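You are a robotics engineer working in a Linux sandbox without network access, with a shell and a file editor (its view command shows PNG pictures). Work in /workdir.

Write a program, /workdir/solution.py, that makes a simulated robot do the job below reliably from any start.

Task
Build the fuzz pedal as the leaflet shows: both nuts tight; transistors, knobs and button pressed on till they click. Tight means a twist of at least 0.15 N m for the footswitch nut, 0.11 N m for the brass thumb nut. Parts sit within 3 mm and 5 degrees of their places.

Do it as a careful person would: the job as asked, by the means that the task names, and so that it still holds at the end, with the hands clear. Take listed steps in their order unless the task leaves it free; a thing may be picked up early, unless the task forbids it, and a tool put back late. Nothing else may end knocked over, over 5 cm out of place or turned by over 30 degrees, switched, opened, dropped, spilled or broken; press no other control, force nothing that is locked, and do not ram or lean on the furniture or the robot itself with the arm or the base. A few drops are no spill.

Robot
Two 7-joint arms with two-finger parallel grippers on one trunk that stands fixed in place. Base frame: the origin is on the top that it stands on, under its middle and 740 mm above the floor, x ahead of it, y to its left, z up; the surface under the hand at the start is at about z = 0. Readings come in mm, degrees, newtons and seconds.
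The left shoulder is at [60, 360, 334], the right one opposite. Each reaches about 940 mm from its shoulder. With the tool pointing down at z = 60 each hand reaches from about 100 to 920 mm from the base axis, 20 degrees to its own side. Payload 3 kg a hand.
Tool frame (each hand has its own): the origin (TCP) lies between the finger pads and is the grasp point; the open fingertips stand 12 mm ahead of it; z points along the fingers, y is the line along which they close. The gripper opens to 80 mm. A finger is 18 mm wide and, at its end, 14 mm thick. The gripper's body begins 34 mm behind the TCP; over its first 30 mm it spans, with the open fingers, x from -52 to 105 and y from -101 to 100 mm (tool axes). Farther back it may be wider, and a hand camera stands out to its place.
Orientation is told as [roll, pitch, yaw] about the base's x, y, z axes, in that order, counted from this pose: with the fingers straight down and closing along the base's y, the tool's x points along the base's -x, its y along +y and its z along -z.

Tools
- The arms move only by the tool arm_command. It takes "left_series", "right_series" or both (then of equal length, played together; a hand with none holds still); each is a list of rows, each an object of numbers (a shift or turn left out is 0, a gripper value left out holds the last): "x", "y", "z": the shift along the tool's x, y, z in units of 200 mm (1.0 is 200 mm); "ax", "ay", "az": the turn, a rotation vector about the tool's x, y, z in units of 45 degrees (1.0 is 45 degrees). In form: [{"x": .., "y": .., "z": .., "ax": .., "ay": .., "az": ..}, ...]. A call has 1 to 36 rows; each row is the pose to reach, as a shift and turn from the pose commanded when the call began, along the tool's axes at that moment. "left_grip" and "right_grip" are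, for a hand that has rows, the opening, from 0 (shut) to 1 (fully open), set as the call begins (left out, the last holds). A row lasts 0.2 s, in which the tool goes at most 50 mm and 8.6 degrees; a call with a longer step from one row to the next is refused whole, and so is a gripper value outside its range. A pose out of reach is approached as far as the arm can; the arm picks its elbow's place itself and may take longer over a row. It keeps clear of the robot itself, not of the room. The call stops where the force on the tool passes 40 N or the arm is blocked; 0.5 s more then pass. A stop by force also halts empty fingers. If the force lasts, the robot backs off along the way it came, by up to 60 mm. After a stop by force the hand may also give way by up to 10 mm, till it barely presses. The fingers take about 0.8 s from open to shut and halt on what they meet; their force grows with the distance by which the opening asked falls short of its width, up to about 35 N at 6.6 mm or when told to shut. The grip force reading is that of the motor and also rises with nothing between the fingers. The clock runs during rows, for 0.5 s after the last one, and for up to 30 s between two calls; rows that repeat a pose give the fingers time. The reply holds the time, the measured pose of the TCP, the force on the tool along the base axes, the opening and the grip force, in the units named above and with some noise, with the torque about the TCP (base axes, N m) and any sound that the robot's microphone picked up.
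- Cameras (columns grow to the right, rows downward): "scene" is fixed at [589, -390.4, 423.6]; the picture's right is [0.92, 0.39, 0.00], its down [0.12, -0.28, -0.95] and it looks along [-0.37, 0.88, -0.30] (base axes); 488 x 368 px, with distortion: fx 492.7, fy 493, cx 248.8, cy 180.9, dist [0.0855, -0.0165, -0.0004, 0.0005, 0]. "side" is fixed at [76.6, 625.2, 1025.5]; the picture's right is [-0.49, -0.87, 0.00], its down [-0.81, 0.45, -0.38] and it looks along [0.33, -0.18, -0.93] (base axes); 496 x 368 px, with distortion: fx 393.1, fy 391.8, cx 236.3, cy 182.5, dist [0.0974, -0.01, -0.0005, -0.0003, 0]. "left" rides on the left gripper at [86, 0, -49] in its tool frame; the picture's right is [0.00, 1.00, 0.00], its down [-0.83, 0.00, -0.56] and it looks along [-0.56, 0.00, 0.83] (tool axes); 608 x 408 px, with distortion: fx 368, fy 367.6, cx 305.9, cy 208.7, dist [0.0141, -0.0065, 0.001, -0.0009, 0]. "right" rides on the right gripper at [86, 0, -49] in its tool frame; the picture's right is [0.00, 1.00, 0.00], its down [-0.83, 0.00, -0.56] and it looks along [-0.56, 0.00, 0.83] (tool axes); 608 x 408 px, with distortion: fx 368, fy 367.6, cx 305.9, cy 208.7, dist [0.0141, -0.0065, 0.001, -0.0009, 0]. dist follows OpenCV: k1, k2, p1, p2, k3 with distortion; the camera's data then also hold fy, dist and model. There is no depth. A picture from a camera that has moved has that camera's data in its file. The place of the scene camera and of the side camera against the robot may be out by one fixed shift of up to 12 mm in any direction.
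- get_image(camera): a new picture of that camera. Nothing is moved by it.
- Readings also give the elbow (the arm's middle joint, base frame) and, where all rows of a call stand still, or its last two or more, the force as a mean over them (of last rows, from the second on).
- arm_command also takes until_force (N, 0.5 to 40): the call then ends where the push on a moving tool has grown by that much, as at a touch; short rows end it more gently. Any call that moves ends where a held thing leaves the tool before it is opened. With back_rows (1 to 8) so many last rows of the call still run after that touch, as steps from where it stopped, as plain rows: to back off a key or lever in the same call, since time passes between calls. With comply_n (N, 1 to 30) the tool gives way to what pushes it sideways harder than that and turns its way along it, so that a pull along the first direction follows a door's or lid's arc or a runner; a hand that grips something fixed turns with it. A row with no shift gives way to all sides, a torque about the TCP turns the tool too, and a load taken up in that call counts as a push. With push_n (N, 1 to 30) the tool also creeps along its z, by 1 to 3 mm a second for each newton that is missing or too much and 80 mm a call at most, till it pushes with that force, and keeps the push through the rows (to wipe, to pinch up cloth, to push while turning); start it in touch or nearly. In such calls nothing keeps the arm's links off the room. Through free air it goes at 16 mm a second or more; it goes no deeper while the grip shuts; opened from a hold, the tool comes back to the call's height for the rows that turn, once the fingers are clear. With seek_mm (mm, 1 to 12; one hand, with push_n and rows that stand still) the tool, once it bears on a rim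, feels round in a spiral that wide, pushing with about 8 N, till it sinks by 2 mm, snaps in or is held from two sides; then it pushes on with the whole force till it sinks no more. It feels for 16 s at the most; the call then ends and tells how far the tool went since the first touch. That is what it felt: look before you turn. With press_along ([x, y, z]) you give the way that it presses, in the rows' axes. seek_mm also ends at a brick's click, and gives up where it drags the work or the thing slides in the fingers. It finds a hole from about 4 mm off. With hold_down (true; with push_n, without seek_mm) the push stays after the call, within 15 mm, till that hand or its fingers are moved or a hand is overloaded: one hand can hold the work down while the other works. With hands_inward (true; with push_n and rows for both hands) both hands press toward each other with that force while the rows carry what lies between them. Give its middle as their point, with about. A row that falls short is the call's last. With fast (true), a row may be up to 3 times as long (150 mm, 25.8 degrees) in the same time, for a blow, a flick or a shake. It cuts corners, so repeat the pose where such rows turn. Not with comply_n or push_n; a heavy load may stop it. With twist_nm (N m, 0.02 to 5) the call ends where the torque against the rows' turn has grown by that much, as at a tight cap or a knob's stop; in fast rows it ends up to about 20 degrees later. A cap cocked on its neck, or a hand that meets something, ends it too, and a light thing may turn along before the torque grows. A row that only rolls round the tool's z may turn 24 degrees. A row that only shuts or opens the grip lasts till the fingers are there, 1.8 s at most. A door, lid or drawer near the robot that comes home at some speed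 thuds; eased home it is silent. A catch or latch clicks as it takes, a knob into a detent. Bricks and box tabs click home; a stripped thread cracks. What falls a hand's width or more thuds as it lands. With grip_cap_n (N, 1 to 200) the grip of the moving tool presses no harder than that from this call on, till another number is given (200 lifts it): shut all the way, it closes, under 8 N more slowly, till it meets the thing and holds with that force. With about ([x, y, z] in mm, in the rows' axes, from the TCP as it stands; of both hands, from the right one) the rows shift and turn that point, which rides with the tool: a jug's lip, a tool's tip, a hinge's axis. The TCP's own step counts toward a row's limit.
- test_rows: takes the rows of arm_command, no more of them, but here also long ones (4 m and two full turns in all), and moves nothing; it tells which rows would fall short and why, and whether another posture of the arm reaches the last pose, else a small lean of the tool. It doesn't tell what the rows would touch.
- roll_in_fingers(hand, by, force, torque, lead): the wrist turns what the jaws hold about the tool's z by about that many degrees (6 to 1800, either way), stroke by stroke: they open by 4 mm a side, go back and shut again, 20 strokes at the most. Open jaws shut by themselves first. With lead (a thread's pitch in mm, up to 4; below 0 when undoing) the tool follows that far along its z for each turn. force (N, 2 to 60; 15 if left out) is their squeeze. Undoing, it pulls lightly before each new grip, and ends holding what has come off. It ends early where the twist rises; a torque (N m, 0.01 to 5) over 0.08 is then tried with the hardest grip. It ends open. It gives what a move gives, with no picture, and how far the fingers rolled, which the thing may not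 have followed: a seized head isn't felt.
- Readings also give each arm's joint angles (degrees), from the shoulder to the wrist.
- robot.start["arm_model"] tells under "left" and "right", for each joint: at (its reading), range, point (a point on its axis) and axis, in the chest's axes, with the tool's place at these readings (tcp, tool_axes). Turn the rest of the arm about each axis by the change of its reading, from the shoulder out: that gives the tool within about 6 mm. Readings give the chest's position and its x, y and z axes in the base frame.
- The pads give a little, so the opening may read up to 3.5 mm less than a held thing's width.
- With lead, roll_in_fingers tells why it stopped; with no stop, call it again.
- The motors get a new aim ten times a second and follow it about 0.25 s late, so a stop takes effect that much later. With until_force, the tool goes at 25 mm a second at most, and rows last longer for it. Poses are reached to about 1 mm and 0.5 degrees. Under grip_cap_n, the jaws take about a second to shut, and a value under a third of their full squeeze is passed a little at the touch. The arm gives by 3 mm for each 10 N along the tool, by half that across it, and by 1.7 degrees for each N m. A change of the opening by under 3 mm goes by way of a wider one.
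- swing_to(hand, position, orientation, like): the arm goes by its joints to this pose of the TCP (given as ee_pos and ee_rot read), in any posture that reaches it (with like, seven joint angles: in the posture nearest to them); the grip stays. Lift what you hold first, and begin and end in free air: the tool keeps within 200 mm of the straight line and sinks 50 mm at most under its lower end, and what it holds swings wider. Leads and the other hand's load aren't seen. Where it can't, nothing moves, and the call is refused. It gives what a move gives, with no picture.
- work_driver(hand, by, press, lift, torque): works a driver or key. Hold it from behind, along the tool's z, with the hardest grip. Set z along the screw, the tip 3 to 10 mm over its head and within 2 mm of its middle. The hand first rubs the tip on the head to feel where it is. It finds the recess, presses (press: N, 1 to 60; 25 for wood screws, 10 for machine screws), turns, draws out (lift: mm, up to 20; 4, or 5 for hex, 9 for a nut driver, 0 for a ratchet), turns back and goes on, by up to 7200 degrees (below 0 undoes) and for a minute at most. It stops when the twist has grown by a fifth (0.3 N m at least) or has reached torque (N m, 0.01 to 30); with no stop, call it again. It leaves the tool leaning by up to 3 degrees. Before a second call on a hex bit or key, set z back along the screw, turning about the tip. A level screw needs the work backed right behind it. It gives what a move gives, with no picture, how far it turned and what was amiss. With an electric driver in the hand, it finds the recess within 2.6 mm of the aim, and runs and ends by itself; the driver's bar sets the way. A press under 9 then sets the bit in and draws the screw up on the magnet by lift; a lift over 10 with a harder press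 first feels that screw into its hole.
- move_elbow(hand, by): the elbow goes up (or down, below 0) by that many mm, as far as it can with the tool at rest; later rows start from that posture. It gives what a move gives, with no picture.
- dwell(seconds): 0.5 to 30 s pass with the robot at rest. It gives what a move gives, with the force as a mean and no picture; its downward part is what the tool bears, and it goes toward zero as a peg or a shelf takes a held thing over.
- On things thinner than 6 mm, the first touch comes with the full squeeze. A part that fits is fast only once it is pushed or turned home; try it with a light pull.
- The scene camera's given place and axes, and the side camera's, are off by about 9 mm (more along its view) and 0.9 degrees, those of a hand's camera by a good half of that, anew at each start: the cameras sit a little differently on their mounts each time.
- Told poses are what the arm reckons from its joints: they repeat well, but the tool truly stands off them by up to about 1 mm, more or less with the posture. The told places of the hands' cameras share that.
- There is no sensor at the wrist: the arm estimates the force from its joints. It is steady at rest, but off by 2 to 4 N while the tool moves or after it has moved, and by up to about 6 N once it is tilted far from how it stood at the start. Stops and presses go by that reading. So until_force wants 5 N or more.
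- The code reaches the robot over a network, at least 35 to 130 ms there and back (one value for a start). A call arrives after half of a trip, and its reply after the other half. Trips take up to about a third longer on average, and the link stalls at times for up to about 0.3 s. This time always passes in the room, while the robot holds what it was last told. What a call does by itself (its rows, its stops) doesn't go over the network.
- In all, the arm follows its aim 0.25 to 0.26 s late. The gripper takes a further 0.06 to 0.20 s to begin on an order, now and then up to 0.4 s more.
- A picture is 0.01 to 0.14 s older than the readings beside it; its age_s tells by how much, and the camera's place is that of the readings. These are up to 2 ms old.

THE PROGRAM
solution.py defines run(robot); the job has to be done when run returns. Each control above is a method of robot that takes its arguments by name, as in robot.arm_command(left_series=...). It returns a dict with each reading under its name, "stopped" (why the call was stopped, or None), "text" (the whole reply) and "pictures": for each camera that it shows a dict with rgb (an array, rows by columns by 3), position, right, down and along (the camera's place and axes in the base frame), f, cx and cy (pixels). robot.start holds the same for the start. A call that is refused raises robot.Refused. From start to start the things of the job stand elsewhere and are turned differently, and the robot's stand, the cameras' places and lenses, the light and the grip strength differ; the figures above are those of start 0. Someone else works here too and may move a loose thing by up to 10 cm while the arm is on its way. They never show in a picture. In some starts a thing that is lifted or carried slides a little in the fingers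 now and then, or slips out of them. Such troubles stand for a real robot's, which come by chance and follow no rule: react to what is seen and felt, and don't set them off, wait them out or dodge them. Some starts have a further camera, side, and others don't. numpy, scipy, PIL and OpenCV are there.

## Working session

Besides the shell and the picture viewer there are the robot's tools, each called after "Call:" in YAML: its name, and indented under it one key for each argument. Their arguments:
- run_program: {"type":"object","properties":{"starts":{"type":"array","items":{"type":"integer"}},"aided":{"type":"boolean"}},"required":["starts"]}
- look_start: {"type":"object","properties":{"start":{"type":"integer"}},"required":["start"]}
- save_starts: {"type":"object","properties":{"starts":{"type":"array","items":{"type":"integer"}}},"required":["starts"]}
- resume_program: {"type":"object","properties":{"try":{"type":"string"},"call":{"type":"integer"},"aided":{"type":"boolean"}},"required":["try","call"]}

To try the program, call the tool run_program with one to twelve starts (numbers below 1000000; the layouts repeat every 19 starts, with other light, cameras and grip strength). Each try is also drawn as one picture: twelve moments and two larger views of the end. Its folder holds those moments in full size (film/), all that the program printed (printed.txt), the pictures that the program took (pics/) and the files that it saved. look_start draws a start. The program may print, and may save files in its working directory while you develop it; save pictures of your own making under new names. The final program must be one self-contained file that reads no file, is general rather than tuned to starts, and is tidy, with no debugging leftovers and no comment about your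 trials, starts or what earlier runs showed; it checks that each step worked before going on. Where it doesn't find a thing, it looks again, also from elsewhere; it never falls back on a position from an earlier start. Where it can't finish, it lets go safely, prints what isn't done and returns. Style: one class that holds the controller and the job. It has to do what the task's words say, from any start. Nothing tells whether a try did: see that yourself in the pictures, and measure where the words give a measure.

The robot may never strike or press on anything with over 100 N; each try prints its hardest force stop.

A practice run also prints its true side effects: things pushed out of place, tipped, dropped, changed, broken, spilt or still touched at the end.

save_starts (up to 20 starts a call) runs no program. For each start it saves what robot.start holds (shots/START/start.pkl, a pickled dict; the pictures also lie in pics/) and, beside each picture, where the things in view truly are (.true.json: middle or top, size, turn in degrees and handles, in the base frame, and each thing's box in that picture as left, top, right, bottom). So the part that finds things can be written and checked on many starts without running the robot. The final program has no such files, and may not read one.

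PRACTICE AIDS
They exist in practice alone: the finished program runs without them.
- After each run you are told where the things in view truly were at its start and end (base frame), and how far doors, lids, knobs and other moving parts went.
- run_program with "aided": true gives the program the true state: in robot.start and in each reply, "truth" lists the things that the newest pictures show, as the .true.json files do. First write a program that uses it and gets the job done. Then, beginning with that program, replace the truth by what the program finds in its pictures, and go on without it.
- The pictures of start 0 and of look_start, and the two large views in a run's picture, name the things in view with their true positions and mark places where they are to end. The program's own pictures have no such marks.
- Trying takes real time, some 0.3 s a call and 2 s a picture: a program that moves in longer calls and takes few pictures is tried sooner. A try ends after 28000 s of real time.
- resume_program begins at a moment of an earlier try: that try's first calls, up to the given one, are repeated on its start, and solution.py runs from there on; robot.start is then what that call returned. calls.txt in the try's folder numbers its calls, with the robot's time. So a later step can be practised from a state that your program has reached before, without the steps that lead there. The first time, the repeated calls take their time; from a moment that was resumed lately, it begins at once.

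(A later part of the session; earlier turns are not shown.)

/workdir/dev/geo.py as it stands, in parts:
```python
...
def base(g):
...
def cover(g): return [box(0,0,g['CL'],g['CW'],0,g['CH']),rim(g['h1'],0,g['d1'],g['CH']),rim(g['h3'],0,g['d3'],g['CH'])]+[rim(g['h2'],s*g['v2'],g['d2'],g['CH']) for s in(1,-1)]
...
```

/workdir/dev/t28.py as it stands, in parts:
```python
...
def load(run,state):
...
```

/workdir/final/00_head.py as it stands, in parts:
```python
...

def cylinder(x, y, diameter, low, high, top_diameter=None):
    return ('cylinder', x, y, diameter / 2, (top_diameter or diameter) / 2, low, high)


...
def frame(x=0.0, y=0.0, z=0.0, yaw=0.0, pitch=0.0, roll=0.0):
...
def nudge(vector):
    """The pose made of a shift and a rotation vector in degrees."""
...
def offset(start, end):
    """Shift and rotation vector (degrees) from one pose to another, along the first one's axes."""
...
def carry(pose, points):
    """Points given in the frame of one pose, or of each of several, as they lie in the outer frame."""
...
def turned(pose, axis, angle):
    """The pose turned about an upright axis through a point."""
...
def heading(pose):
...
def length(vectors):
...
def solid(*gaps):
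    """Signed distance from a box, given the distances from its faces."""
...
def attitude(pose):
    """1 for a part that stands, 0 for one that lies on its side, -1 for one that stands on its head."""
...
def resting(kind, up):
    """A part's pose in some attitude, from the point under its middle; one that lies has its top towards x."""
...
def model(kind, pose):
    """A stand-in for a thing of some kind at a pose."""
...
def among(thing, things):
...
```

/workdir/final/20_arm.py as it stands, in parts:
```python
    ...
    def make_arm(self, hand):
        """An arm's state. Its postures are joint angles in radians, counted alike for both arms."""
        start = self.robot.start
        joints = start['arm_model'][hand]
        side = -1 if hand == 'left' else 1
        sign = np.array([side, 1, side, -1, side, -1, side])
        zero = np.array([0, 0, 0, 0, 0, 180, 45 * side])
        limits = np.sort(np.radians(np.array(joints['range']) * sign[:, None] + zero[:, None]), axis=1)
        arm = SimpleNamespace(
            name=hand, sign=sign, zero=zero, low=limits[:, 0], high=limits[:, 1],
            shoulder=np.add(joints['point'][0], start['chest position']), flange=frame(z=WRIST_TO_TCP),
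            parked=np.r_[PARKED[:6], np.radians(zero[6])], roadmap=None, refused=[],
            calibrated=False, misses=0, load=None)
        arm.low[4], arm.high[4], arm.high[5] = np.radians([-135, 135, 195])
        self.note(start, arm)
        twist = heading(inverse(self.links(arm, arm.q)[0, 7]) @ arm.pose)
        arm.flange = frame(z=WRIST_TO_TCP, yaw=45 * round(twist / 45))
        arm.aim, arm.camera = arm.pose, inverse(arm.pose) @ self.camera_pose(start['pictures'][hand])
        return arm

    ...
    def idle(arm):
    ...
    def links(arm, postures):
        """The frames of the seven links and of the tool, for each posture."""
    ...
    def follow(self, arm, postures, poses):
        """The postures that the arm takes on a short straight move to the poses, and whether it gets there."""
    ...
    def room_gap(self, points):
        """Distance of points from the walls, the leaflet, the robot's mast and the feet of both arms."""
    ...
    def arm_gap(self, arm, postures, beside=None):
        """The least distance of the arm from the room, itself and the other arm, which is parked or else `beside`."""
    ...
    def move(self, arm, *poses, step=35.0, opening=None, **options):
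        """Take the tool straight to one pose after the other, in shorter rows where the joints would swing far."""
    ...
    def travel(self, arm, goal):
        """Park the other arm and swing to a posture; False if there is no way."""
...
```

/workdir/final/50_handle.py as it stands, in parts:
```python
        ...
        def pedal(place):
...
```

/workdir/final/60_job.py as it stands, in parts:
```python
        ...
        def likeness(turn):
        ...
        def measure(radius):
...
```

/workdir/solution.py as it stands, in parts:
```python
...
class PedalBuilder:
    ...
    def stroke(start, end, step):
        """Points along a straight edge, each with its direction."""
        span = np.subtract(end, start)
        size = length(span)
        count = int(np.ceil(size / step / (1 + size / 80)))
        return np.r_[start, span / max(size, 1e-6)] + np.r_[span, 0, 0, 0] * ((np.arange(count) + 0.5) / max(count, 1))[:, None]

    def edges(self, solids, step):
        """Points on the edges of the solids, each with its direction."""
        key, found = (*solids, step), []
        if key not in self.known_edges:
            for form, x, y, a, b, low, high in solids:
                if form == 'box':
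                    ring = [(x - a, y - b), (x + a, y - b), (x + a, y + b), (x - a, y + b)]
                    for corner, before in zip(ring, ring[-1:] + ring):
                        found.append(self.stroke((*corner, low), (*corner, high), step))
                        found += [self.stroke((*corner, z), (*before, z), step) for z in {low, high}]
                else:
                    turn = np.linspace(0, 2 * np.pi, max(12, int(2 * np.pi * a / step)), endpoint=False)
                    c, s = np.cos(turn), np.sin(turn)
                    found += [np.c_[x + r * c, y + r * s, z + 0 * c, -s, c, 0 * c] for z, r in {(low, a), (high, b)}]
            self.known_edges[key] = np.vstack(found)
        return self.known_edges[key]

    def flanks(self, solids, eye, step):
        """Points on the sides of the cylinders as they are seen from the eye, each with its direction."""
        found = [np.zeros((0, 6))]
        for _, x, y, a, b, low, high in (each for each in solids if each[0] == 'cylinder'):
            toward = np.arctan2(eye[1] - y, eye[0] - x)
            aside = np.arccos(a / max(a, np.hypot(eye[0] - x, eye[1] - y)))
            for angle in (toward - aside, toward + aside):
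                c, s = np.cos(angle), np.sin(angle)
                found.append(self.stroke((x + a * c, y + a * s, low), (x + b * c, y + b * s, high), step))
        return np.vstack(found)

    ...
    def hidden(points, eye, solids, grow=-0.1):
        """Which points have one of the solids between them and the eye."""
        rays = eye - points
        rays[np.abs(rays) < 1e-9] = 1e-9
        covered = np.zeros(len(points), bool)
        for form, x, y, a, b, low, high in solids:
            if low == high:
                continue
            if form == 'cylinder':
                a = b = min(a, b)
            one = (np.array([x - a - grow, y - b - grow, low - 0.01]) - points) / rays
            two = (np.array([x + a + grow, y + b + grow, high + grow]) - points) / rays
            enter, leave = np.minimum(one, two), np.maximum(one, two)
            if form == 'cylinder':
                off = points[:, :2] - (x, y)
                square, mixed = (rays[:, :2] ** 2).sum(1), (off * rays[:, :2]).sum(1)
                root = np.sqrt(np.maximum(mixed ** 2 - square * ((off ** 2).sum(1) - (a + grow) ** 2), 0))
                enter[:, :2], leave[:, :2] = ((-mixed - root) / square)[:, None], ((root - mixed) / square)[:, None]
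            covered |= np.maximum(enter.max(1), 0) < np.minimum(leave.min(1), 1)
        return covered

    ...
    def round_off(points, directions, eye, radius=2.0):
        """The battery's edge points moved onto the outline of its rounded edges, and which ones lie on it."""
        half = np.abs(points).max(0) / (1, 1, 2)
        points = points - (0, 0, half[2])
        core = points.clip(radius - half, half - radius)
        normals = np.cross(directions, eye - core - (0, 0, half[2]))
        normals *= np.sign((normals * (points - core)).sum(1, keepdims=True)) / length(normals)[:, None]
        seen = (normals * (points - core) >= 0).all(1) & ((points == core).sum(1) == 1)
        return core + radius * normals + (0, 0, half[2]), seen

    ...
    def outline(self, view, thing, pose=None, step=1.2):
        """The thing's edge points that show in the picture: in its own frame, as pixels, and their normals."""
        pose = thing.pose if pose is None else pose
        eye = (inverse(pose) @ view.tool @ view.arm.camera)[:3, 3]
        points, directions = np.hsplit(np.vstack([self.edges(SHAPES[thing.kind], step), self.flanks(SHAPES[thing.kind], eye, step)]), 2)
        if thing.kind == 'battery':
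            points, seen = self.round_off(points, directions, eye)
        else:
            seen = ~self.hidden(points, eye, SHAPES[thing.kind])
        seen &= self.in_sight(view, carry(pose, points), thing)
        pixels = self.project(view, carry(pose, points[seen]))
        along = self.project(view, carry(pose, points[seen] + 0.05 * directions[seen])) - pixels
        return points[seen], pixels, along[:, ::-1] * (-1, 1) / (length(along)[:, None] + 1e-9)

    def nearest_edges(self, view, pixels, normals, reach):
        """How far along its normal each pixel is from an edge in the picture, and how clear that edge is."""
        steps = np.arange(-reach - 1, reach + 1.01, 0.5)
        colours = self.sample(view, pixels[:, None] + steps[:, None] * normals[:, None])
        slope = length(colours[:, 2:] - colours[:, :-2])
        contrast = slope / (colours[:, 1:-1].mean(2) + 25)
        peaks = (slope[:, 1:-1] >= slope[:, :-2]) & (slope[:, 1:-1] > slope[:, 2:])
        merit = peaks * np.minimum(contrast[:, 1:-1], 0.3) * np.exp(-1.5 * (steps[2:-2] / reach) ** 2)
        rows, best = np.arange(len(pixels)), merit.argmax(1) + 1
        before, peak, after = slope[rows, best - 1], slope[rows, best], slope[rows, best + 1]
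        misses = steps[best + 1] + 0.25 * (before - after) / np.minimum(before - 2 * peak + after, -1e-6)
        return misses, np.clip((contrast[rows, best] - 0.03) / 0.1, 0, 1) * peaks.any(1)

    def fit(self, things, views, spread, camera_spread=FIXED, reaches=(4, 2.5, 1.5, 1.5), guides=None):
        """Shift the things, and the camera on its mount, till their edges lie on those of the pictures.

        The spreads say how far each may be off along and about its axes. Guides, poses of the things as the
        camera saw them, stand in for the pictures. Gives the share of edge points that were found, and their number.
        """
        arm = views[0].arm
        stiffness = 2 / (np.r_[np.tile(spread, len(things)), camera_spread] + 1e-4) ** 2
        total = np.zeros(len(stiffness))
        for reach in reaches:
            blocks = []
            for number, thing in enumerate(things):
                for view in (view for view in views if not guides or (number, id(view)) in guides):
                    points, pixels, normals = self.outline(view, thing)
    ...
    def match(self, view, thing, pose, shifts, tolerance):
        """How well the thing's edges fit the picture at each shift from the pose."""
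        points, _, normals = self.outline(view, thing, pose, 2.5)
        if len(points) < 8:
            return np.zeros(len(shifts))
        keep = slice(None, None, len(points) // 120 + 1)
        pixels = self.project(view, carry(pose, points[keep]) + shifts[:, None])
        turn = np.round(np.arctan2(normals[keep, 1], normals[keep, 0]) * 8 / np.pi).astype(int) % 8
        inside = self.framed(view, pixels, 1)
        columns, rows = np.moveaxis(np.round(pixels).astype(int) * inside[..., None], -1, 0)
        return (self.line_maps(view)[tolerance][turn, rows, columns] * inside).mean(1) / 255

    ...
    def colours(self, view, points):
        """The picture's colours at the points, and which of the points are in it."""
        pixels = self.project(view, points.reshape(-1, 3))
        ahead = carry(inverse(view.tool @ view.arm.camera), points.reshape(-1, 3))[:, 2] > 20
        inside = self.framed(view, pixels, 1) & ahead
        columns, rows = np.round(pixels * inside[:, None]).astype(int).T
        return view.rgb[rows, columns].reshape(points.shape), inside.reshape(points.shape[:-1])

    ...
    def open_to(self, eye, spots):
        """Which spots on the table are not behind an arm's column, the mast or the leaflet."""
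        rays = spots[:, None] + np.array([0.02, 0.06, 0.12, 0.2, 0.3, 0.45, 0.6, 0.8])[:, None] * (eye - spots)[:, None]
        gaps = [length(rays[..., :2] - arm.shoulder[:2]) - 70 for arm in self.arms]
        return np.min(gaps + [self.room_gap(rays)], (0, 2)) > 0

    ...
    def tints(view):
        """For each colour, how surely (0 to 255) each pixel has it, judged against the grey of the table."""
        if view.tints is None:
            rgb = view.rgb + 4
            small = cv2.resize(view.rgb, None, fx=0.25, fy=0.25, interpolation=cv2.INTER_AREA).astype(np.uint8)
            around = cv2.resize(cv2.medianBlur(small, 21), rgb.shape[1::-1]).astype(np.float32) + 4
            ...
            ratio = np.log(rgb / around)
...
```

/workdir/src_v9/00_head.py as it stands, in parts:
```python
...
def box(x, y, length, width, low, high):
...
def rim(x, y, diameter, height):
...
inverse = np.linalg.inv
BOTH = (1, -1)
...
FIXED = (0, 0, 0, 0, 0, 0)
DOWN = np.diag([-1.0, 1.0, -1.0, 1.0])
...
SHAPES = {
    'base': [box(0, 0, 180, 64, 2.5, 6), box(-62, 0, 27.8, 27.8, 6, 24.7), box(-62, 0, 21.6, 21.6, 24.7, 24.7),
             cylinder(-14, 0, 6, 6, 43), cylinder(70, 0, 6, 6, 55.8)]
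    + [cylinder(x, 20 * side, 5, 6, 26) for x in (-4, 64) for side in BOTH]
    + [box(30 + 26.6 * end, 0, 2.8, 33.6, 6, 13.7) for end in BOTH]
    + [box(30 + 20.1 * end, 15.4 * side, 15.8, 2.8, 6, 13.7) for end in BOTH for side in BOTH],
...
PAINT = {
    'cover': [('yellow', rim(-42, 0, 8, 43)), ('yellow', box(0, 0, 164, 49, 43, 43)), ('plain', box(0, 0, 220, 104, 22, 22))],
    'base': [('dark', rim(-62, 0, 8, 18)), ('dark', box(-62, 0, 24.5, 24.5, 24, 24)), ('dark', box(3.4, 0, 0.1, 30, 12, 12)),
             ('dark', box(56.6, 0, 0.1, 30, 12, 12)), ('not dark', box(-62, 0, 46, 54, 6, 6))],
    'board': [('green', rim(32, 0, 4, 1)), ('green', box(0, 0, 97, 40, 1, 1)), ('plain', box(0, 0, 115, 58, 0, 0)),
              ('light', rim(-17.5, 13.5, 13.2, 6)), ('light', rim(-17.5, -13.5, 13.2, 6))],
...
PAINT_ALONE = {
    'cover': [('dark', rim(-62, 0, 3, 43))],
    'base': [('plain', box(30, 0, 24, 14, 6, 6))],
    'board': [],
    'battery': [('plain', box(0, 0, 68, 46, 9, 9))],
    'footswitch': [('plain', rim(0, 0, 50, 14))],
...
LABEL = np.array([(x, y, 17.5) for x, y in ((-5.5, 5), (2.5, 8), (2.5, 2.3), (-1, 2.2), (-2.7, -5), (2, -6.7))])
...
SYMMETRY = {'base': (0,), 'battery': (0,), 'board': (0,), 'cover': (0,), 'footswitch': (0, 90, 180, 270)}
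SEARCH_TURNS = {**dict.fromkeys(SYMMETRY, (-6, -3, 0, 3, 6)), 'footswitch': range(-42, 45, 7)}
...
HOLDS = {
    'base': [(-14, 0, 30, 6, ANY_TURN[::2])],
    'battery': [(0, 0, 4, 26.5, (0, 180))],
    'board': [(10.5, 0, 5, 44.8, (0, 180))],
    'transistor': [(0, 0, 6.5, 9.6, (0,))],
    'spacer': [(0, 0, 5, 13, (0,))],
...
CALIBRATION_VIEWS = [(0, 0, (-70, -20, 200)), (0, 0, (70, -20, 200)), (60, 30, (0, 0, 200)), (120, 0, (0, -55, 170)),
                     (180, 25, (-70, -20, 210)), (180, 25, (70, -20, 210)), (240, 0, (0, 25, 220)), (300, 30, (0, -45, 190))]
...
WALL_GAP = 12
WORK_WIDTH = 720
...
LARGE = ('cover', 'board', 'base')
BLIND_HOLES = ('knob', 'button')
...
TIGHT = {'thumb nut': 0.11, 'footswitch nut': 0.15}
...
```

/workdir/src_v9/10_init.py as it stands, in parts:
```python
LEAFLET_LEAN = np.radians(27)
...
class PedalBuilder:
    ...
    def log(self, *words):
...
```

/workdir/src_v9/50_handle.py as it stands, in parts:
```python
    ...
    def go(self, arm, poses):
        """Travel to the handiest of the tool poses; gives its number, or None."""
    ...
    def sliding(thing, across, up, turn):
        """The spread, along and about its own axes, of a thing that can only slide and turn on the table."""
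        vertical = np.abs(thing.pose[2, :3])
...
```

```bash
cd /workdir/final && cat > 30_see.py <<'E'
    # ---------------------------------------------------------------- seeing

    @staticmethod
    def camera_pose(picture):
        pose = frame(*picture['position'])
        pose[:3, :3] = Rotation.from_matrix(np.c_[picture['right'], picture['down'], picture['along']]).as_matrix()
        return pose

    @staticmethod
    def make_view(arm, picture):
        """A picture together with the tool's pose and with the screens, fingers and load, that stand in it."""
        rgb = cv2.GaussianBlur(np.asarray(picture['rgb'], np.float32), (0, 0), 0.6)
        fingers = [box(0, side * (arm.gap / 2 + 8), 20, 17, -40, 13) for side in BOTH]
        screens = [(fingers, np.eye(4))] + ([(SHAPES[arm.load.kind], arm.load.grip)] if arm.load else [])
        return SimpleNamespace(
            arm=arm, tool=arm.pose, rgb=rgb, screens=screens, load=arm.load, lines=None, tints=None,
            focal=np.array([picture['f'], picture.get('fy', picture['f'])]),
            centre=np.array([picture['cx'], picture['cy']]), bend=picture.get('dist', np.zeros(5)))

    def look(self, arm):
        return self.make_view(arm, self.robot.get_image(camera=arm.name)['pictures'][arm.name])

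    def blank(self, arm):
        """A view that serves only to work out what the camera would see from some tool pose."""
        return self.make_view(arm, self.robot.start['pictures'][arm.name])

    @staticmethod
    def camera(view):
        return view.tool @ view.arm.camera

    def project(self, view, points, into=None):
        """The pixels of points given in the base frame, or in a frame whose pose in the camera's is `into`."""
        local = carry(inverse(self.camera(view)) if into is None else into, points)
        depth = np.maximum(local[..., 2], 1)
        x, y = local[..., 0] / depth, local[..., 1] / depth
        square = np.minimum(x * x + y * y, 2)
        k1, k2, p1, p2 = view.bend[:4]
        scale = 1 + square * (k1 + k2 * square) + 2 * (p2 * x + p1 * y)
        return np.stack([(x * scale + p2 * square) * view.focal[0] + view.centre[0],
                         (y * scale + p1 * square) * view.focal[1] + view.centre[1]], -1)

    @staticmethod
    def framed(view, pixels, border=5):
        down, across = (np.array(view.rgb.shape[:2]) - 1) / 2
        return (np.abs(pixels[..., 0] - across) < across - border) & (np.abs(pixels[..., 1] - down) < down - border)

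    @staticmethod
    def stroke(start, end, step):
        """Points along a straight edge, each with its direction."""
        span = np.subtract(end, start)
        size = length(span)
        count = int(np.ceil(size / step / (1 + size / 80)))
        shares = (np.arange(count) + 0.5) / max(count, 1)
        return np.r_[start, span / max(size, 1e-6)] + np.r_[span, 0, 0, 0] * shares[:, None]

    def edges(self, solids, step):
        """Points on the edges of the solids, each with its direction."""
        key, found = (*solids, step), []
        if key not in self.known_edges:
            for form, x, y, a, b, low, high in solids:
                if form == 'box':
                    ring = [(x - a, y - b), (x + a, y - b), (x + a, y + b), (x - a, y + b)]
                    for corner, before in zip(ring, ring[-1:] + ring):
                        found.append(self.stroke((*corner, low), (*corner, high), step))
                        found += [self.stroke((*corner, z), (*before, z), step) for z in {low, high}]
                else:
                    turn = np.linspace(0, 2 * np.pi, max(12, int(2 * np.pi * a / step)), endpoint=False)
                    c, s = np.cos(turn), np.sin(turn)
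                    found += [np.c_[x + r * c, y + r * s, z + 0 * c, -s, c, 0 * c] for z, r in {(low, a), (high, b)}]
            self.known_edges[key] = np.vstack(found)
        return self.known_edges[key]

    def flanks(self, solids, eye, step):
        """Points on the sides of the cylinders as they are seen from the eye, each with its direction."""
        found = [np.zeros((0, 6))]
        for _, x, y, a, b, low, high in (each for each in solids if each[0] == 'cylinder'):
            toward = np.arctan2(eye[1] - y, eye[0] - x)
            aside = np.arccos(a / max(a, np.hypot(eye[0] - x, eye[1] - y)))
            for angle in (toward - aside, toward + aside):
                c, s = np.cos(angle), np.sin(angle)
                found.append(self.stroke((x + a * c, y + a * s, low), (x + b * c, y + b * s, high), step))
        return np.vstack(found)

    @staticmethod
    def hidden(points, eye, solids, grow=-0.1):
        """Which points have one of the solids between them and the eye."""
        rays = eye - points
        rays[np.abs(rays) < 1e-9] = 1e-9
        covered = np.zeros(len(points), bool)
        for form, x, y, a, b, low, high in solids:
            if low == high:
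                continue
            if form == 'cylinder':
                a = b = min(a, b)
            one = (np.array([x - a - grow, y - b - grow, low - 0.01]) - points) / rays
            two = (np.array([x + a + grow, y + b + grow, high + grow]) - points) / rays
            enter, leave = np.minimum(one, two), np.maximum(one, two)
            if form == 'cylinder':
                off = points[:, :2] - (x, y)
                square, mixed = (rays[:, :2] ** 2).sum(1), (off * rays[:, :2]).sum(1)
                root = np.sqrt(np.maximum(mixed ** 2 - square * ((off ** 2).sum(1) - (a + grow) ** 2), 0))
                enter[:, :2], leave[:, :2] = ((-mixed - root) / square)[:, None], ((root - mixed) / square)[:, None]
            covered |= np.maximum(enter.max(1), 0) < np.minimum(leave.min(1), 1)
        return covered

    @staticmethod
    def round_off(points, directions, eye, radius=2.0):
        """The battery's edge points moved onto the outline of its rounded edges, and which ones lie on it."""
        half = np.abs(points).max(0) / (1, 1, 2)
        points = points - (0, 0, half[2])
        core = points.clip(radius - half, half - radius)
        normals = np.cross(directions, eye - core - (0, 0, half[2]))
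        normals *= np.sign((normals * (points - core)).sum(1, keepdims=True)) / length(normals)[:, None]
        seen = (normals * (points - core) >= 0).all(1) & ((points == core).sum(1) == 1)
        return core + radius * normals + (0, 0, half[2]), seen

    def in_sight(self, view, points, thing=None):
        """Which points, of a thing or not, are in the picture and not behind the fingers or another thing."""
        eye, seen = self.camera(view)[:3, 3], self.framed(view, self.project(view, points))
        in_hand = view.screens[:1] if thing and thing is view.load else view.screens
        screens = [(solids, view.tool @ pose) for solids, pose in in_hand]
        screens += [(SHAPES[other.kind], other.pose) for other in self.known(thing)
                    if len(points) and length(other.pose[:3, 3] - points).min() < 160]
        for solids, pose in screens:
            into = inverse(pose)
            seen &= ~self.hidden(carry(into, points), carry(into, eye), solids, 0.3)
        return seen

    def open_to(self, eye, spots):
        """Which spots on the table are not behind an arm's column, the mast or the leaflet."""
        shares = np.array([0.02, 0.06, 0.12, 0.2, 0.3, 0.45, 0.6, 0.8])
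        rays = spots[:, None] + shares[:, None] * (eye - spots)[:, None]
        gaps = [length(rays[..., :2] - arm.shoulder[:2]) - 70 for arm in self.arms]
        return np.min(gaps + [self.room_gap(rays)], (0, 2)) > 0

    def outline(self, view, thing, pose=None, step=1.2):
        """The thing's edge points that show in the picture: in its own frame, as pixels, and their normals."""
        pose, solids = thing.pose if pose is None else pose, SHAPES[thing.kind]
        eye = (inverse(pose) @ self.camera(view))[:3, 3]
        points, directions = np.hsplit(np.vstack([self.edges(solids, step), self.flanks(solids, eye, step)]), 2)
        if thing.kind == 'battery':
            points, seen = self.round_off(points, directions, eye)
        else:
            seen = ~self.hidden(points, eye, solids)
        seen &= self.in_sight(view, carry(pose, points), thing)
        pixels = self.project(view, carry(pose, points[seen]))
        along = self.project(view, carry(pose, points[seen] + 0.05 * directions[seen])) - pixels
        return points[seen], pixels, along[:, ::-1] * (-1, 1) / (length(along)[:, None] + 1e-9)

    @staticmethod
    def nearest_edges(view, pixels, normals, reach):
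        """How far along its normal each pixel is from an edge in the picture, and how clear that edge is."""
        steps = np.arange(-reach - 1, reach + 1.01, 0.5)
        lines = pixels[:, None] + steps[:, None] * normals[:, None]
        colours = cv2.remap(view.rgb, lines.astype(np.float32), None, cv2.INTER_LINEAR)
        slope = length(colours[:, 2:] - colours[:, :-2])
        contrast = slope / (colours[:, 1:-1].mean(2) + 25)
        peaks = (slope[:, 1:-1] >= slope[:, :-2]) & (slope[:, 1:-1] > slope[:, 2:])
        merit = peaks * np.minimum(contrast[:, 1:-1], 0.3) * np.exp(-1.5 * (steps[2:-2] / reach) ** 2)
        rows, best = np.arange(len(pixels)), merit.argmax(1) + 1
        before, peak, after = slope[rows, best - 1], slope[rows, best], slope[rows, best + 1]
        misses = steps[best + 1] + 0.25 * (before - after) / np.minimum(before - 2 * peak + after, -1e-6)
        return misses, np.clip((contrast[rows, best] - 0.03) / 0.1, 0, 1) * peaks.any(1)

    def misfit(self, view, thing, reach, guide=None):
        """For each edge point: how its pixel moves with the thing and with the camera, its miss, and its weight."""
        points, pixels, normals = self.outline(view, thing)
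        if len(points) < 4:
            return None
        into = inverse(self.camera(view)) @ thing.pose
        local = carry(into, points)
        pull = np.c_[normals, -(normals * local[:, :2]).sum(1) / local[:, 2]] * view.focal[0] / local[:, 2:]
        own = pull @ into[:3, :3]
        if guide is None:
            misses, clear = self.nearest_edges(view, pixels, normals, reach)
        else:
            misses, clear = ((self.project(view, points, guide) - pixels) * normals).sum(1), np.ones(len(points))
        by_thing = np.c_[own, np.radians(np.cross(points, own))]
        by_camera = -np.c_[pull, np.radians(np.cross(local, pull))]
        return by_thing, by_camera, misses, clear

    def fit(self, things, views, spread, camera_spread=FIXED, reaches=(4, 2.5, 1.5, 1.5), guides=None):
        """Shift the things, and the camera on its mount, till their edges lie on those of the pictures.

        The spreads say how far each may be off along and about its axes. Guides, poses of the things as the
        camera saw them, stand in for the pictures. Gives the share of edge points that were found, and their number.
        """
        arm = views[0].arm
        guides = guides or {(number, id(view)): None for number in range(len(things)) for view in views}
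        stiffness = 2 / (np.r_[np.tile(spread, len(things)), camera_spread] + 1e-4) ** 2
        total = np.zeros(len(stiffness))
        for reach in reaches:
            blocks = []
            for number, thing in enumerate(things):
                for view in (view for view in views if (number, id(view)) in guides):
                    if found := self.misfit(view, thing, reach, guides[number, id(view)]):
                        rates = np.zeros((len(found[0]), len(total)))
                        rates[:, 6 * number:6 * number + 6], rates[:, -6:], misses, clear = found
                        blocks.append((rates, misses, clear))
            if not blocks:
                return 0.0, 0
            rates, misses, clear = map(np.concatenate, zip(*blocks))
            change = np.zeros(len(total))
            for _ in range(8):
                weighted = rates.T * (clear / (1 + ((misses - rates @ change) / (reach / 3.5)) ** 2) ** 2)
                change = np.linalg.solve(weighted @ rates + np.diag(stiffness), weighted @ misses - stiffness * total)
            total += change
            for thing, own in zip(things, change.reshape(-1, 6)):
                thing.pose = thing.pose @ nudge(own)
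            arm.camera = arm.camera @ nudge(change[-6:])
        return np.mean(np.minimum(2 * clear, 1) * (np.abs(misses - rates @ change) < 0.9)), len(misses)

    @staticmethod
    def sliding(thing, across, up, turn):
        """The spread, along and about its own axes, of a thing that can only slide and turn on the table."""
        vertical = np.abs(thing.pose[2, :3])
        return np.r_[across + (up - across) * vertical, turn * vertical]

    @staticmethod
    def line_maps(view):
        """For two tolerances and eight normals, how clearly (0 to 255) such an edge is near each pixel."""
        if view.lines is None:
            level = cv2.blur(view.rgb.mean(2), (3, 3))[..., None] + 25
            across, down = (cv2.Sobel(view.rgb, -1, *order, scale=1 / 8) / level for order in ((1, 0), (0, 1)))
            maps = []
            for angle in np.arange(8) * np.pi / 8:
                c, s = float(np.cos(angle)), float(np.sin(angle))
                normal, along = (np.sqrt(cv2.transform(slope * slope, np.ones((1, 3))))
                                 for slope in (across * c + down * s, down * c - across * s))
                merit = np.clip((normal - 1.3 * along - 0.015) * 2550, 0, 255).astype(np.uint8)
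                maps.append([cv2.GaussianBlur(cv2.dilate(merit, np.ones((size, size))), (0, 0), 0.5 * size)
                             for size in (3, 6)])
            view.lines = np.swapaxes(maps, 0, 1)
        return view.lines

    def match(self, view, thing, pose, shifts=np.zeros((1, 3)), tolerance=0):
        """How well the thing's edges fit the picture at each shift from the pose."""
        points, _, normals = self.outline(view, thing, pose, 2.5)
        if len(points) < 8:
            return np.zeros(len(shifts))
        keep = slice(None, None, len(points) // 120 + 1)
        pixels = self.project(view, carry(pose, points[keep]) + shifts[:, None])
        turn = np.round(np.arctan2(normals[keep, 1], normals[keep, 0]) * 8 / np.pi).astype(int) % 8
        inside = self.framed(view, pixels, 1)
        columns, rows = np.moveaxis(np.round(pixels).astype(int) * inside[..., None], -1, 0)
        return (self.line_maps(view)[tolerance][turn, rows, columns] * inside).mean(1) / 255

    def search(self, view, thing, radius, turns=None, depths=(0,)):
        """Put the thing where it fits the picture best, among shifts within the radius, turns and depths."""
        if turns is None:
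            turns = SEARCH_TURNS.get(thing.kind, (0,)) if attitude(thing.pose) else range(-15, 16, 5)
        camera = self.camera(view)
        pixel = length((camera - thing.pose)[:3, 3]) / view.focal[0]
        tolerance = int(radius > 25 * pixel)
        steps = np.arange(0, radius, (2 * tolerance + 1.5) * pixel)
        steps = np.r_[-steps[:0:-1], steps]
        shifts = np.stack(np.meshgrid(steps, steps, 0), -1).reshape(-1, 3)
        shifts = shifts[length(shifts) <= radius]
        poses = [frame(*camera[:3, 2] * depth) @ turned(thing.pose, thing.pose[:3, 3], turn)
                 for turn in turns for depth in depths]
        scores = np.array([self.match(view, thing, pose, shifts, tolerance) for pose in poses])
        number, shift = np.unravel_index(scores.argmax(), scores.shape)
        thing.pose = frame(*shifts[shift]) @ poses[number]

    def colours(self, view, points):
        """The picture's colours at the points, and which of the points are in it."""
        flat = points.reshape(-1, 3)
        pixels = self.project(view, flat)
        inside = self.framed(view, pixels, 1) & (carry(inverse(self.camera(view)), flat)[:, 2] > 20)
        columns, rows = np.round(pixels * inside[:, None]).astype(int).T
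        return view.rgb[rows, columns].reshape(points.shape), inside.reshape(points.shape[:-1])

    @staticmethod
    def tints(view):
        """For each colour, how surely (0 to 255) each pixel has it, judged against the grey of the table."""
        def ramp(values, low, high):
            return np.clip((values - low) / (high - low), 0, 1)

        if view.tints is None:
            rgb = view.rgb + 4
            small = cv2.resize(view.rgb, None, fx=0.25, fy=0.25, interpolation=cv2.INTER_AREA).astype(np.uint8)
            around = cv2.resize(cv2.medianBlur(small, 21), rgb.shape[1::-1]).astype(np.float32) + 4
            cast = np.median(rgb[::8, ::8] / rgb[::8, ::8].mean(2, keepdims=True), (0, 1))
            red, green, blue = np.moveaxis(np.log(rgb / cast), -1, 0)
            ratio = np.log(rgb / around)
            level = ratio.mean(2)
            tints = {'red': ramp(red - green, 0.25, 0.5) * ramp(green - blue, 0.45, 0.25),
                     'yellow': ramp(green - blue, 0.3, 0.6) * ramp(red - green, -0.05, 0.08),
                     'green': ramp(green - red, 0.035, 0.11) * ramp(green - blue, 0, 0.1),
                     'blue': ramp(blue - red, 0.3, 0.6) * ramp(blue - green, 0.1, 0.25),
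                     'dark': ramp(level, -0.15, -0.5), 'light': ramp(level, 0.05, 0.25),
                     'odd': ramp(np.abs(level) + 2 * np.ptp(ratio, axis=2), 0.1, 0.35)}
            tints['light'] *= 1 - tints['yellow']
            tints.update({'not ' + name: 1 - values for name, values in tints.items()})
            tints['plain'] = 1 - np.max([tints[name] for name in ('red', 'yellow', 'green', 'blue')], 0)
            view.tints = {name: (255 * values).astype(np.uint8) for name, values in tints.items()}
        return view.tints

    def tinted(self, view, colour, points):
        """How surely (0 to 1) the picture has a colour at each of the points."""
        pixels = self.project(view, points)
        inside = self.framed(view, pixels, 1)
        columns, rows = np.moveaxis(np.round(pixels).astype(int) * inside[..., None], -1, 0)
        return np.where(inside, self.tints(view)[colour][rows, columns] / 255, 0.5)

E
cat > 40_find.py <<'E'
    # ---------------------------------------------------------------- what is known

    def known(self, but=None):
        """The things whose places are known and that are in no hand."""
        return [thing for thing in self.things if thing.pose is not None and thing is not but
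                and not among(thing, [arm.load for arm in self.arms])]

    def loose(self):
        return [thing for thing in self.known() if thing.kind in HOLDS and thing.seat is None]

    def built(self):
        return [thing for thing in self.known() if thing.seat is not None]

    def strangers(self):
        return [thing for thing in self.things if thing.kind not in HOLDS]

    def host(self, step):
        return next(thing for thing in self.things if thing.kind == step.host)

    def missing(self):
        """The parts to look for: the lost loose ones, and the topmost large one of a lost pedal."""
        lost = [thing for thing in self.things if thing.pose is None and thing.kind in HOLDS]
        built = [thing for kind in LARGE for thing in lost if thing.kind == kind and thing.seat is not None]
        return built[:1] + [thing for thing in lost if thing.seat is None]

    def put(self, thing, pose):
        """Note a thing's place, and that of all that is built together with it."""
        thing.pose = pose
        if thing.seat is not None:
            for other in self.things:
                if other.seat is not None:
                    other.pose = pose @ inverse(thing.seat) @ other.seat

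    def lose(self, thing, near=None):
        """Forget where a thing is, with all that is built together with it."""
        near = thing.pose[:3, 3] if near is None else near
        for other in self.things:
            if other is thing or (other.seat is not None and thing.seat is not None):
                other.pose, other.near, other.misfits = None, near, 0

    # ---------------------------------------------------------------- finding the room

    def step_between(self, views, one, other, measure, full):
        """For each row of points, how much of it shows a step in a measure of colour from one side to the other."""
        total = 0
        for view in views:
            (first, seen), (second, seen_too) = self.colours(view, one), self.colours(view, other)
            total += (np.clip((measure(second) - measure(first)) / full, -1, 1) * seen * seen_too).mean(-1)
        return total

    def find_wall(self, views):
        """Find the line where the grey table ends before the blue wall."""
        def blueness(rgb):
            return (rgb[..., 2] - rgb[..., 0]) / (rgb.sum(-1) + 30)

        ends = np.arange(480.0, 1100, 1.5)
        edge = np.stack(np.broadcast_arrays(np.arange(150.0, 620, 10), ends[:, None], 0), -1)
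        steps = sum(self.step_between(views, edge - (0, gap, 0), edge + (0, gap, 0), blueness, 0.08)
                    for gap in (2.5, 8, 30))
        self.wall = ends[steps.argmax()] + WALL_GAP

    def find_leaflet(self, views):
        """Find the bright leaflet that leans on the table: first anywhere ahead, then finely."""
        def brightness(rgb):
            return np.log(rgb.sum(-1) + 20)

        def border(inset):
            slope, half = np.array([np.sin(LEAFLET_LEAN), 0, np.cos(LEAFLET_LEAN)]), LEAFLET_HALF_WIDTH - inset
            return np.array([slope * inset + (0, across, 0) for across in np.linspace(-200, 200, 30)]
                            + [slope * up + (0, side * half, 0) for side in BOTH for up in np.linspace(10, 280, 15)])

        best = (530, self.wall - 420, 0)
        for spans, pitches, inset in (((120, 200, 6), (8, 8, 3), 7), ((12, 16, 3), (2, 2, 1), 3)):
            axes = [np.arange(middle - span, middle + span + 0.1, pitch)
                    for middle, span, pitch in zip(best, spans, pitches)]
            places = np.stack(np.meshgrid(*axes), -1).reshape(-1, 3)
            poses = np.array([frame(yaw=yaw) for yaw in axes[2]])[np.searchsorted(axes[2], places[:, 2])]
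            poses[:, :2, 3] = places[:, :2]
            steps = self.step_between(views, carry(poses, border(-inset)), carry(poses, border(inset)), brightness, 0.3)
            best = places[steps.argmax()]
        self.leaflet = frame(best[0] - 3, best[1], 0, best[2])

    def look_round(self):
        """Raise the hands over all that stands on the table, then take pictures of the wall and the leaflet."""
        left, views = self.arms[0], []
        for arm in self.arms:
            self.move(arm, frame(z=max(0, 400 - arm.pose[2, 3])) @ arm.aim)
            if arm.pose[0, 3] > 560:
                self.move(arm, frame(560 - arm.pose[0, 3]) @ arm.aim)
        self.wall = max(self.wall, left.pose[1, 3] + 115)
        for yaw in (0, 90):
            poses = [frame(x, y, z, yaw + turn) @ DOWN for x in (330, 380) for y in (250, 300) for z in (400, 440)
                     for turn in (-10, 0, 10)]
            if self.go(left, poses) is not None:
                views.append(self.look(left))
        if not views:
            raise RuntimeError('the hand could not look round')
        return views

    # ---------------------------------------------------------------- finding the parts

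    def table_spots(self, middle=None, radius=np.inf):
        """Spots of the table where parts may lie; one lost near a given point may also lie beside the guitar."""
        width = WORK_WIDTH if middle is None else WORK_WIDTH + 110
        spots = np.array([(x, y, 8.0) for x in np.arange(20, self.leaflet[0, 3] + 80, 25)
                          for y in np.arange(self.wall - 30, self.wall - width, -25)])
        near = True if middle is None else length(spots[:, :2] - middle[:2]) < radius
        return spots[(self.room_gap(spots) > 8) & near]

    @staticmethod
    def aimed(arm, target, spot, yaw, lean):
        """The tool pose, so turned and leant, from which the target lies at a spot of the camera's frame."""
        pose = frame(yaw=yaw) @ DOWN @ frame(pitch=lean)
        return frame(*(target - carry(pose @ arm.camera, np.array(spot, float)))) @ pose

    def outlooks(self, arm, spots, turn):
        """Postures from which to look at the spots, each with the spots that it shows and from which side."""
        cells, view = np.unique(np.round(spots[:, :2] / 120), axis=0) * 120, self.blank(arm)
        poses = [self.aimed(arm, np.r_[cell, 0], (0, -45, 310), yaw + turn, lean)
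                 for cell in cells for yaw in range(0, 360, 45) for lean in (8, 26)]
        for cost, number, posture in self.options(arm, poses, margin=25):
            view.tool = poses[number]
            eye = self.camera(view)[:3, 3]
            seen = self.framed(view, self.project(view, spots) * (1, 1.2), 22) & (length(spots - eye) < 1.5 * eye[2])
            seen[seen] = self.open_to(eye, spots[seen])
            sides = (eye - spots) / length(eye - spots)[:, None]
            yield SimpleNamespace(arm=arm, posture=posture, cost=cost, seen=seen, sides=sides)

    def survey(self, spots, turn=0):
        """Take pictures till nearly all of the spots have been seen from two sides."""
        def gain(choice):
            known = np.zeros(len(spots))
            for old in taken:
                known += old.seen * np.clip(length(old.sides - choice.sides) / 0.5, 0.2, 0.55)
            worth = (choice.seen * np.where(known == 0, 2, known < 0.6)).sum()
            effort = 4 + 0.5 * choice.cost + length(choice.posture - choice.arm.q) + 2 * self.idle(choice.arm)
            return worth / effort if worth > 7 else 0

        choices, taken, views = [choice for arm in self.arms for choice in self.outlooks(arm, spots, turn)], [], []
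        while len(views) < 16 and any(gains := [gain(choice) for choice in choices]):
            best = choices.pop(int(np.argmax(gains)))
            if self.travel(best.arm, best.posture):
                taken.append(best)
                views.append(self.look(best.arm))
        return views

    def ways_to_rest(self, thing, spots):
        """How a thing may rest near the spots: on which points, in which attitude, and what colours it then shows.

        A small part that was once lost may also lie on its side or on top of a large one.
        """
        kind, level = thing.kind, np.eye(4)
        table, paint = spots * (1, 1, 0), PAINT[kind]
        if thing.seat is not None and any(other.seat is not None for other in self.things if other is not self.base):
            ways = [(table + (0, 0, thing.seat[2, 3]), level, paint)]
        else:
            ways = [(table, level, paint + PAINT_ALONE[kind])]
        if thing.near is not None and kind not in LARGE:
            tops = [self.top_of(other) for other in self.known()
                    if other.kind in LARGE and length(other.pose[:3, 3] - spots).min() < 60]
            ways += [(points, level, paint) for points in tops]
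            if kind in BLIND_HOLES:
                ways.append((table, resting(kind, -1), paint + PAINT_ALONE[kind][:1]))
            if kind != 'battery':
                rest, colour = resting(kind, 0), paint[0][0]
                long, wide, middle = -2 * rest[0, 3], 2 * rest[2, 3], rest[2, 3]
                paint = [(colour, rim(0, 0, 3, middle)), (colour, box(0, 0, long - 4, wide - 5, middle, middle))]
                ways += [(table, rest, paint + [('not ' + colour, box(0, 0, long + 14, wide + 14, middle, middle))])]
                ways += [(points, rest, paint) for points in tops]
        return [SimpleNamespace(kind=kind, points=points, rest=rest, paint=paint) for points, rest, paint in ways]

    @staticmethod
    def top_of(thing):
        _, _, _, a, b, _, top = SHAPES[thing.kind][0]
        points = [(x, y, top) for x in np.arange(12 - a, a, 20) for y in np.arange(12 - b, b, 20)]
        return carry(thing.pose, np.array(points))

    def painted(self, view, way, poses, least=0.0):
        """How well the picture has the colours of a thing that rests in some way at each of the poses."""
        scores, grounds = np.ones(len(poses)), poses @ inverse(way.rest)
        for colour, patch in way.paint:
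            points, live = self.edges([patch], max(patch[3] / 4, 4))[:, :3], scores > least
            scores[live] *= 0.1 + 0.9 * self.tinted(view, colour, carry(grounds[live], points)).mean(-1)
        return scores

    def proposals(self, view, way):
        """The poses at which the picture looks most like a thing that rests in some way, with their scores."""
        colour, (_, x, y, radius, _, z, _) = way.paint[0]
        angular, spots = way.kind in SYMMETRY, way.points + (0, 0, 8)
        turns = range(0, 360 // len(SYMMETRY[way.kind]), 6) if angular else (0,)
        turns = turns if attitude(way.rest) else range(0, 180, 15)
        steps = np.arange(-12, 12.1, 4 if angular else 2)
        shown = self.in_sight(view, spots) & self.open_to(self.camera(view)[:3, 3], spots)
        points = (way.points[shown, None] + [(u, v, 0) for u in steps for v in steps]).reshape(-1, 3)
        for u, v in ((radius, 0), (0, radius)):
            sure = self.tinted(view, colour, points[:, None] + [(u, v, z), (-u, -v, z)])
            points = points[sure.max(1, initial=0) > 0.55]
        points = points[::len(points) * len(turns) // 30000 + 1]
        poses = np.tile([frame(yaw=turn) @ frame(-x, -y) @ way.rest for turn in turns], (len(points), 1, 1))
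        poses[:, :3, 3] += np.repeat(points, len(turns), 0)
        scores, found = self.painted(view, way, poses, 0.2), []
        while len(found) < (3 if angular else 6) and scores.max(initial=0) > 0.2:
            best = poses[scores.argmax()]
            found.append((scores.max(), best))
            scores[length(poses[:, :3, 3] - best[:3, 3]) < 16] = 0
        return found

    def judge(self, way, pose, views):
        """Fit a thing near the pose in each view that shows it; gives it with a score (0 to 1) for its likeness."""
        thing, results, label = SimpleNamespace(kind=way.kind, pose=pose, score=0.0), [], 0.0
        middle = carry(pose, np.array([[0, 0, 8.0]]))
        for view in views:
            along, eye = self.camera(view)[:3, 2:].T
            if not (self.framed(view, self.project(view, middle), 14) & self.in_sight(view, middle + (0, 0, 4))
                    & self.open_to(eye, middle))[0]:
                continue
            thing.pose, rough = pose, not view.arm.calibrated
            self.search(view, thing, 6 + 12 * rough, depths=DEPTH_ERRORS if rough and thing.kind in LARGE else (0,))
            spread = self.sliding(thing, 3, 8 * rough, 3)
            share, count = self.fit([thing], [view], spread, reaches=(3 + 3 * rough, 2, 1.5))
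            paint = self.painted(view, way, thing.pose[None])[0]
            grounded = frame(*along * (pose[2, 3] - thing.pose[2, 3]) / along[2]) @ thing.pose
            results.append((share * np.sqrt(paint), (count + 1) / length(eye - middle[0]) ** 2, grounded))
            if thing.kind == 'battery':
                reds = self.colours(view, carry(thing.pose, np.array([LABEL, LABEL * (-1, -1, 1)])))[0][..., 0].sum(1)
                label += share * (reds[0] - reds[1]) / (reds.sum() + 1)
        if results:
            scores, weights, poses = map(np.array, zip(*results))
            best, votes = poses[np.argmax(scores ** 3 * weights)], weights * scores + 1e-12
            thing.pose = best @ frame(yaw=180 * (label < 0))
            thing.score = np.average(scores, weights=votes) * len(scores) / (len(scores) + 0.3)
            if all(view.arm.calibrated for view in views):
                thing.score /= 1 + (np.average(length(poses[:, :2, 3] - best[:2, 3]), weights=votes) / 7) ** 2
        return thing

    def overlaps(self, thing):
        """Whether a known thing at the same level takes up the place of this one."""
        def ground(one):
            return one.pose @ inverse(resting(one.kind, attitude(one.pose)))

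        for other in self.known(thing):
            level = 1 if thing.kind in LARGE or other.kind in LARGE else 5
            for one, two in ((thing, other), (other, thing)):
                form, _, _, a, b, _, _ = SHAPES[one.kind][0]
                x, y, z = np.abs((inverse(ground(one)) @ ground(two))[:3, 3])
                if z < level and (solid(x - a, y - b) if form == 'box' else np.hypot(x, y) - a) < 4:
                    return True
        return False

    def sightings(self, thing, views, spots):
        """The things like this one that the views may show near the spots or, if it was lost, in the next seat."""
        found = []
        for way in self.ways_to_rest(thing, spots):
            proposals = sorted((each for view in views for each in self.proposals(view, way)), key=lambda p: -p[0])
            grounds, most = [], 10 if len(way.points) > 30 and attitude(way.rest) else 4
            for _, pose in proposals:
                ground, scale = pose @ inverse(way.rest), (1, 1, 1, 0, 0, 0.5 * abs(pose[2, 2]))
                if (len(grounds) < most and not self.overlaps(model(way.kind, pose))
                        and all(length(offset(ground, old) * scale) > 9 for old in grounds)):
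                    grounds.append(ground)
            turns = (0,) if attitude(way.rest) else range(0, 360, 30)
            found += [self.judge(way, each @ frame(yaw=turn) @ way.rest, views) for each in grounds for turn in turns]
        step = self.todo[0]
        if thing.near is not None and thing.kind == step.kind and self.host(step).pose is not None:
            way = SimpleNamespace(kind=thing.kind, rest=np.eye(4), paint=PAINT[thing.kind])
            seat = self.host(step).pose @ step.seat
            found += [self.judge(way, seat @ frame(z=rise), views) for rise in SEAT_RISES[step.way]]
        return found

    def orient_pedal(self, cover, views):
        """Turn a closed pedal end for end if all that is built into it fits the views better that way."""
        def agreement(pose):
            self.put(cover, pose)
            return sum(self.match(view, part, part.pose)[0] for view in views for part in self.built())

        self.put(cover, max((cover.pose, cover.pose @ frame(yaw=180)), key=agreement))

    def detect(self, things, views, spots):
        """Give a pose to those of the things that the views show near the spots, the large ones first."""
        for kinds in (LARGE, ('battery', 'footswitch'), PAINT.keys() - SYMMETRY.keys()):
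            wanted = {thing.kind: thing for thing in things if thing.kind in kinds and thing.pose is None}
            sightings = [each for thing in wanted.values() for each in self.sightings(thing, views, spots)]
            for sighting in sorted(sightings, key=lambda each: -each.score):
                thing = next((thing for thing in things if thing.kind == sighting.kind and thing.pose is None), None)
                if thing and sighting.score > 0.4 and not self.overlaps(sighting):
                    self.put(thing, sighting.pose)
                    if thing.kind == 'cover' and thing.seat is not None:
                        self.orient_pedal(thing, views)

    def find_all(self):
        """Look the whole table over, and calibrate the cameras on a large part."""
        far = self.look_round()
        self.find_wall(far)
        self.find_leaflet(far)
        spots = self.table_spots()
        close = self.survey(spots)
        self.detect([thing for thing in self.things if thing.kind in LARGE], close, spots)
        for arm in sorted(self.arms, key=self.idle):
            if any(view.arm is arm for view in close):
                self.calibrate(arm, close)
        self.find_wall(far + close)
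        self.find_leaflet(far + close)
        for thing in self.things:
            thing.pose = None
        self.detect(self.things, close, spots)

    def find_missing(self):
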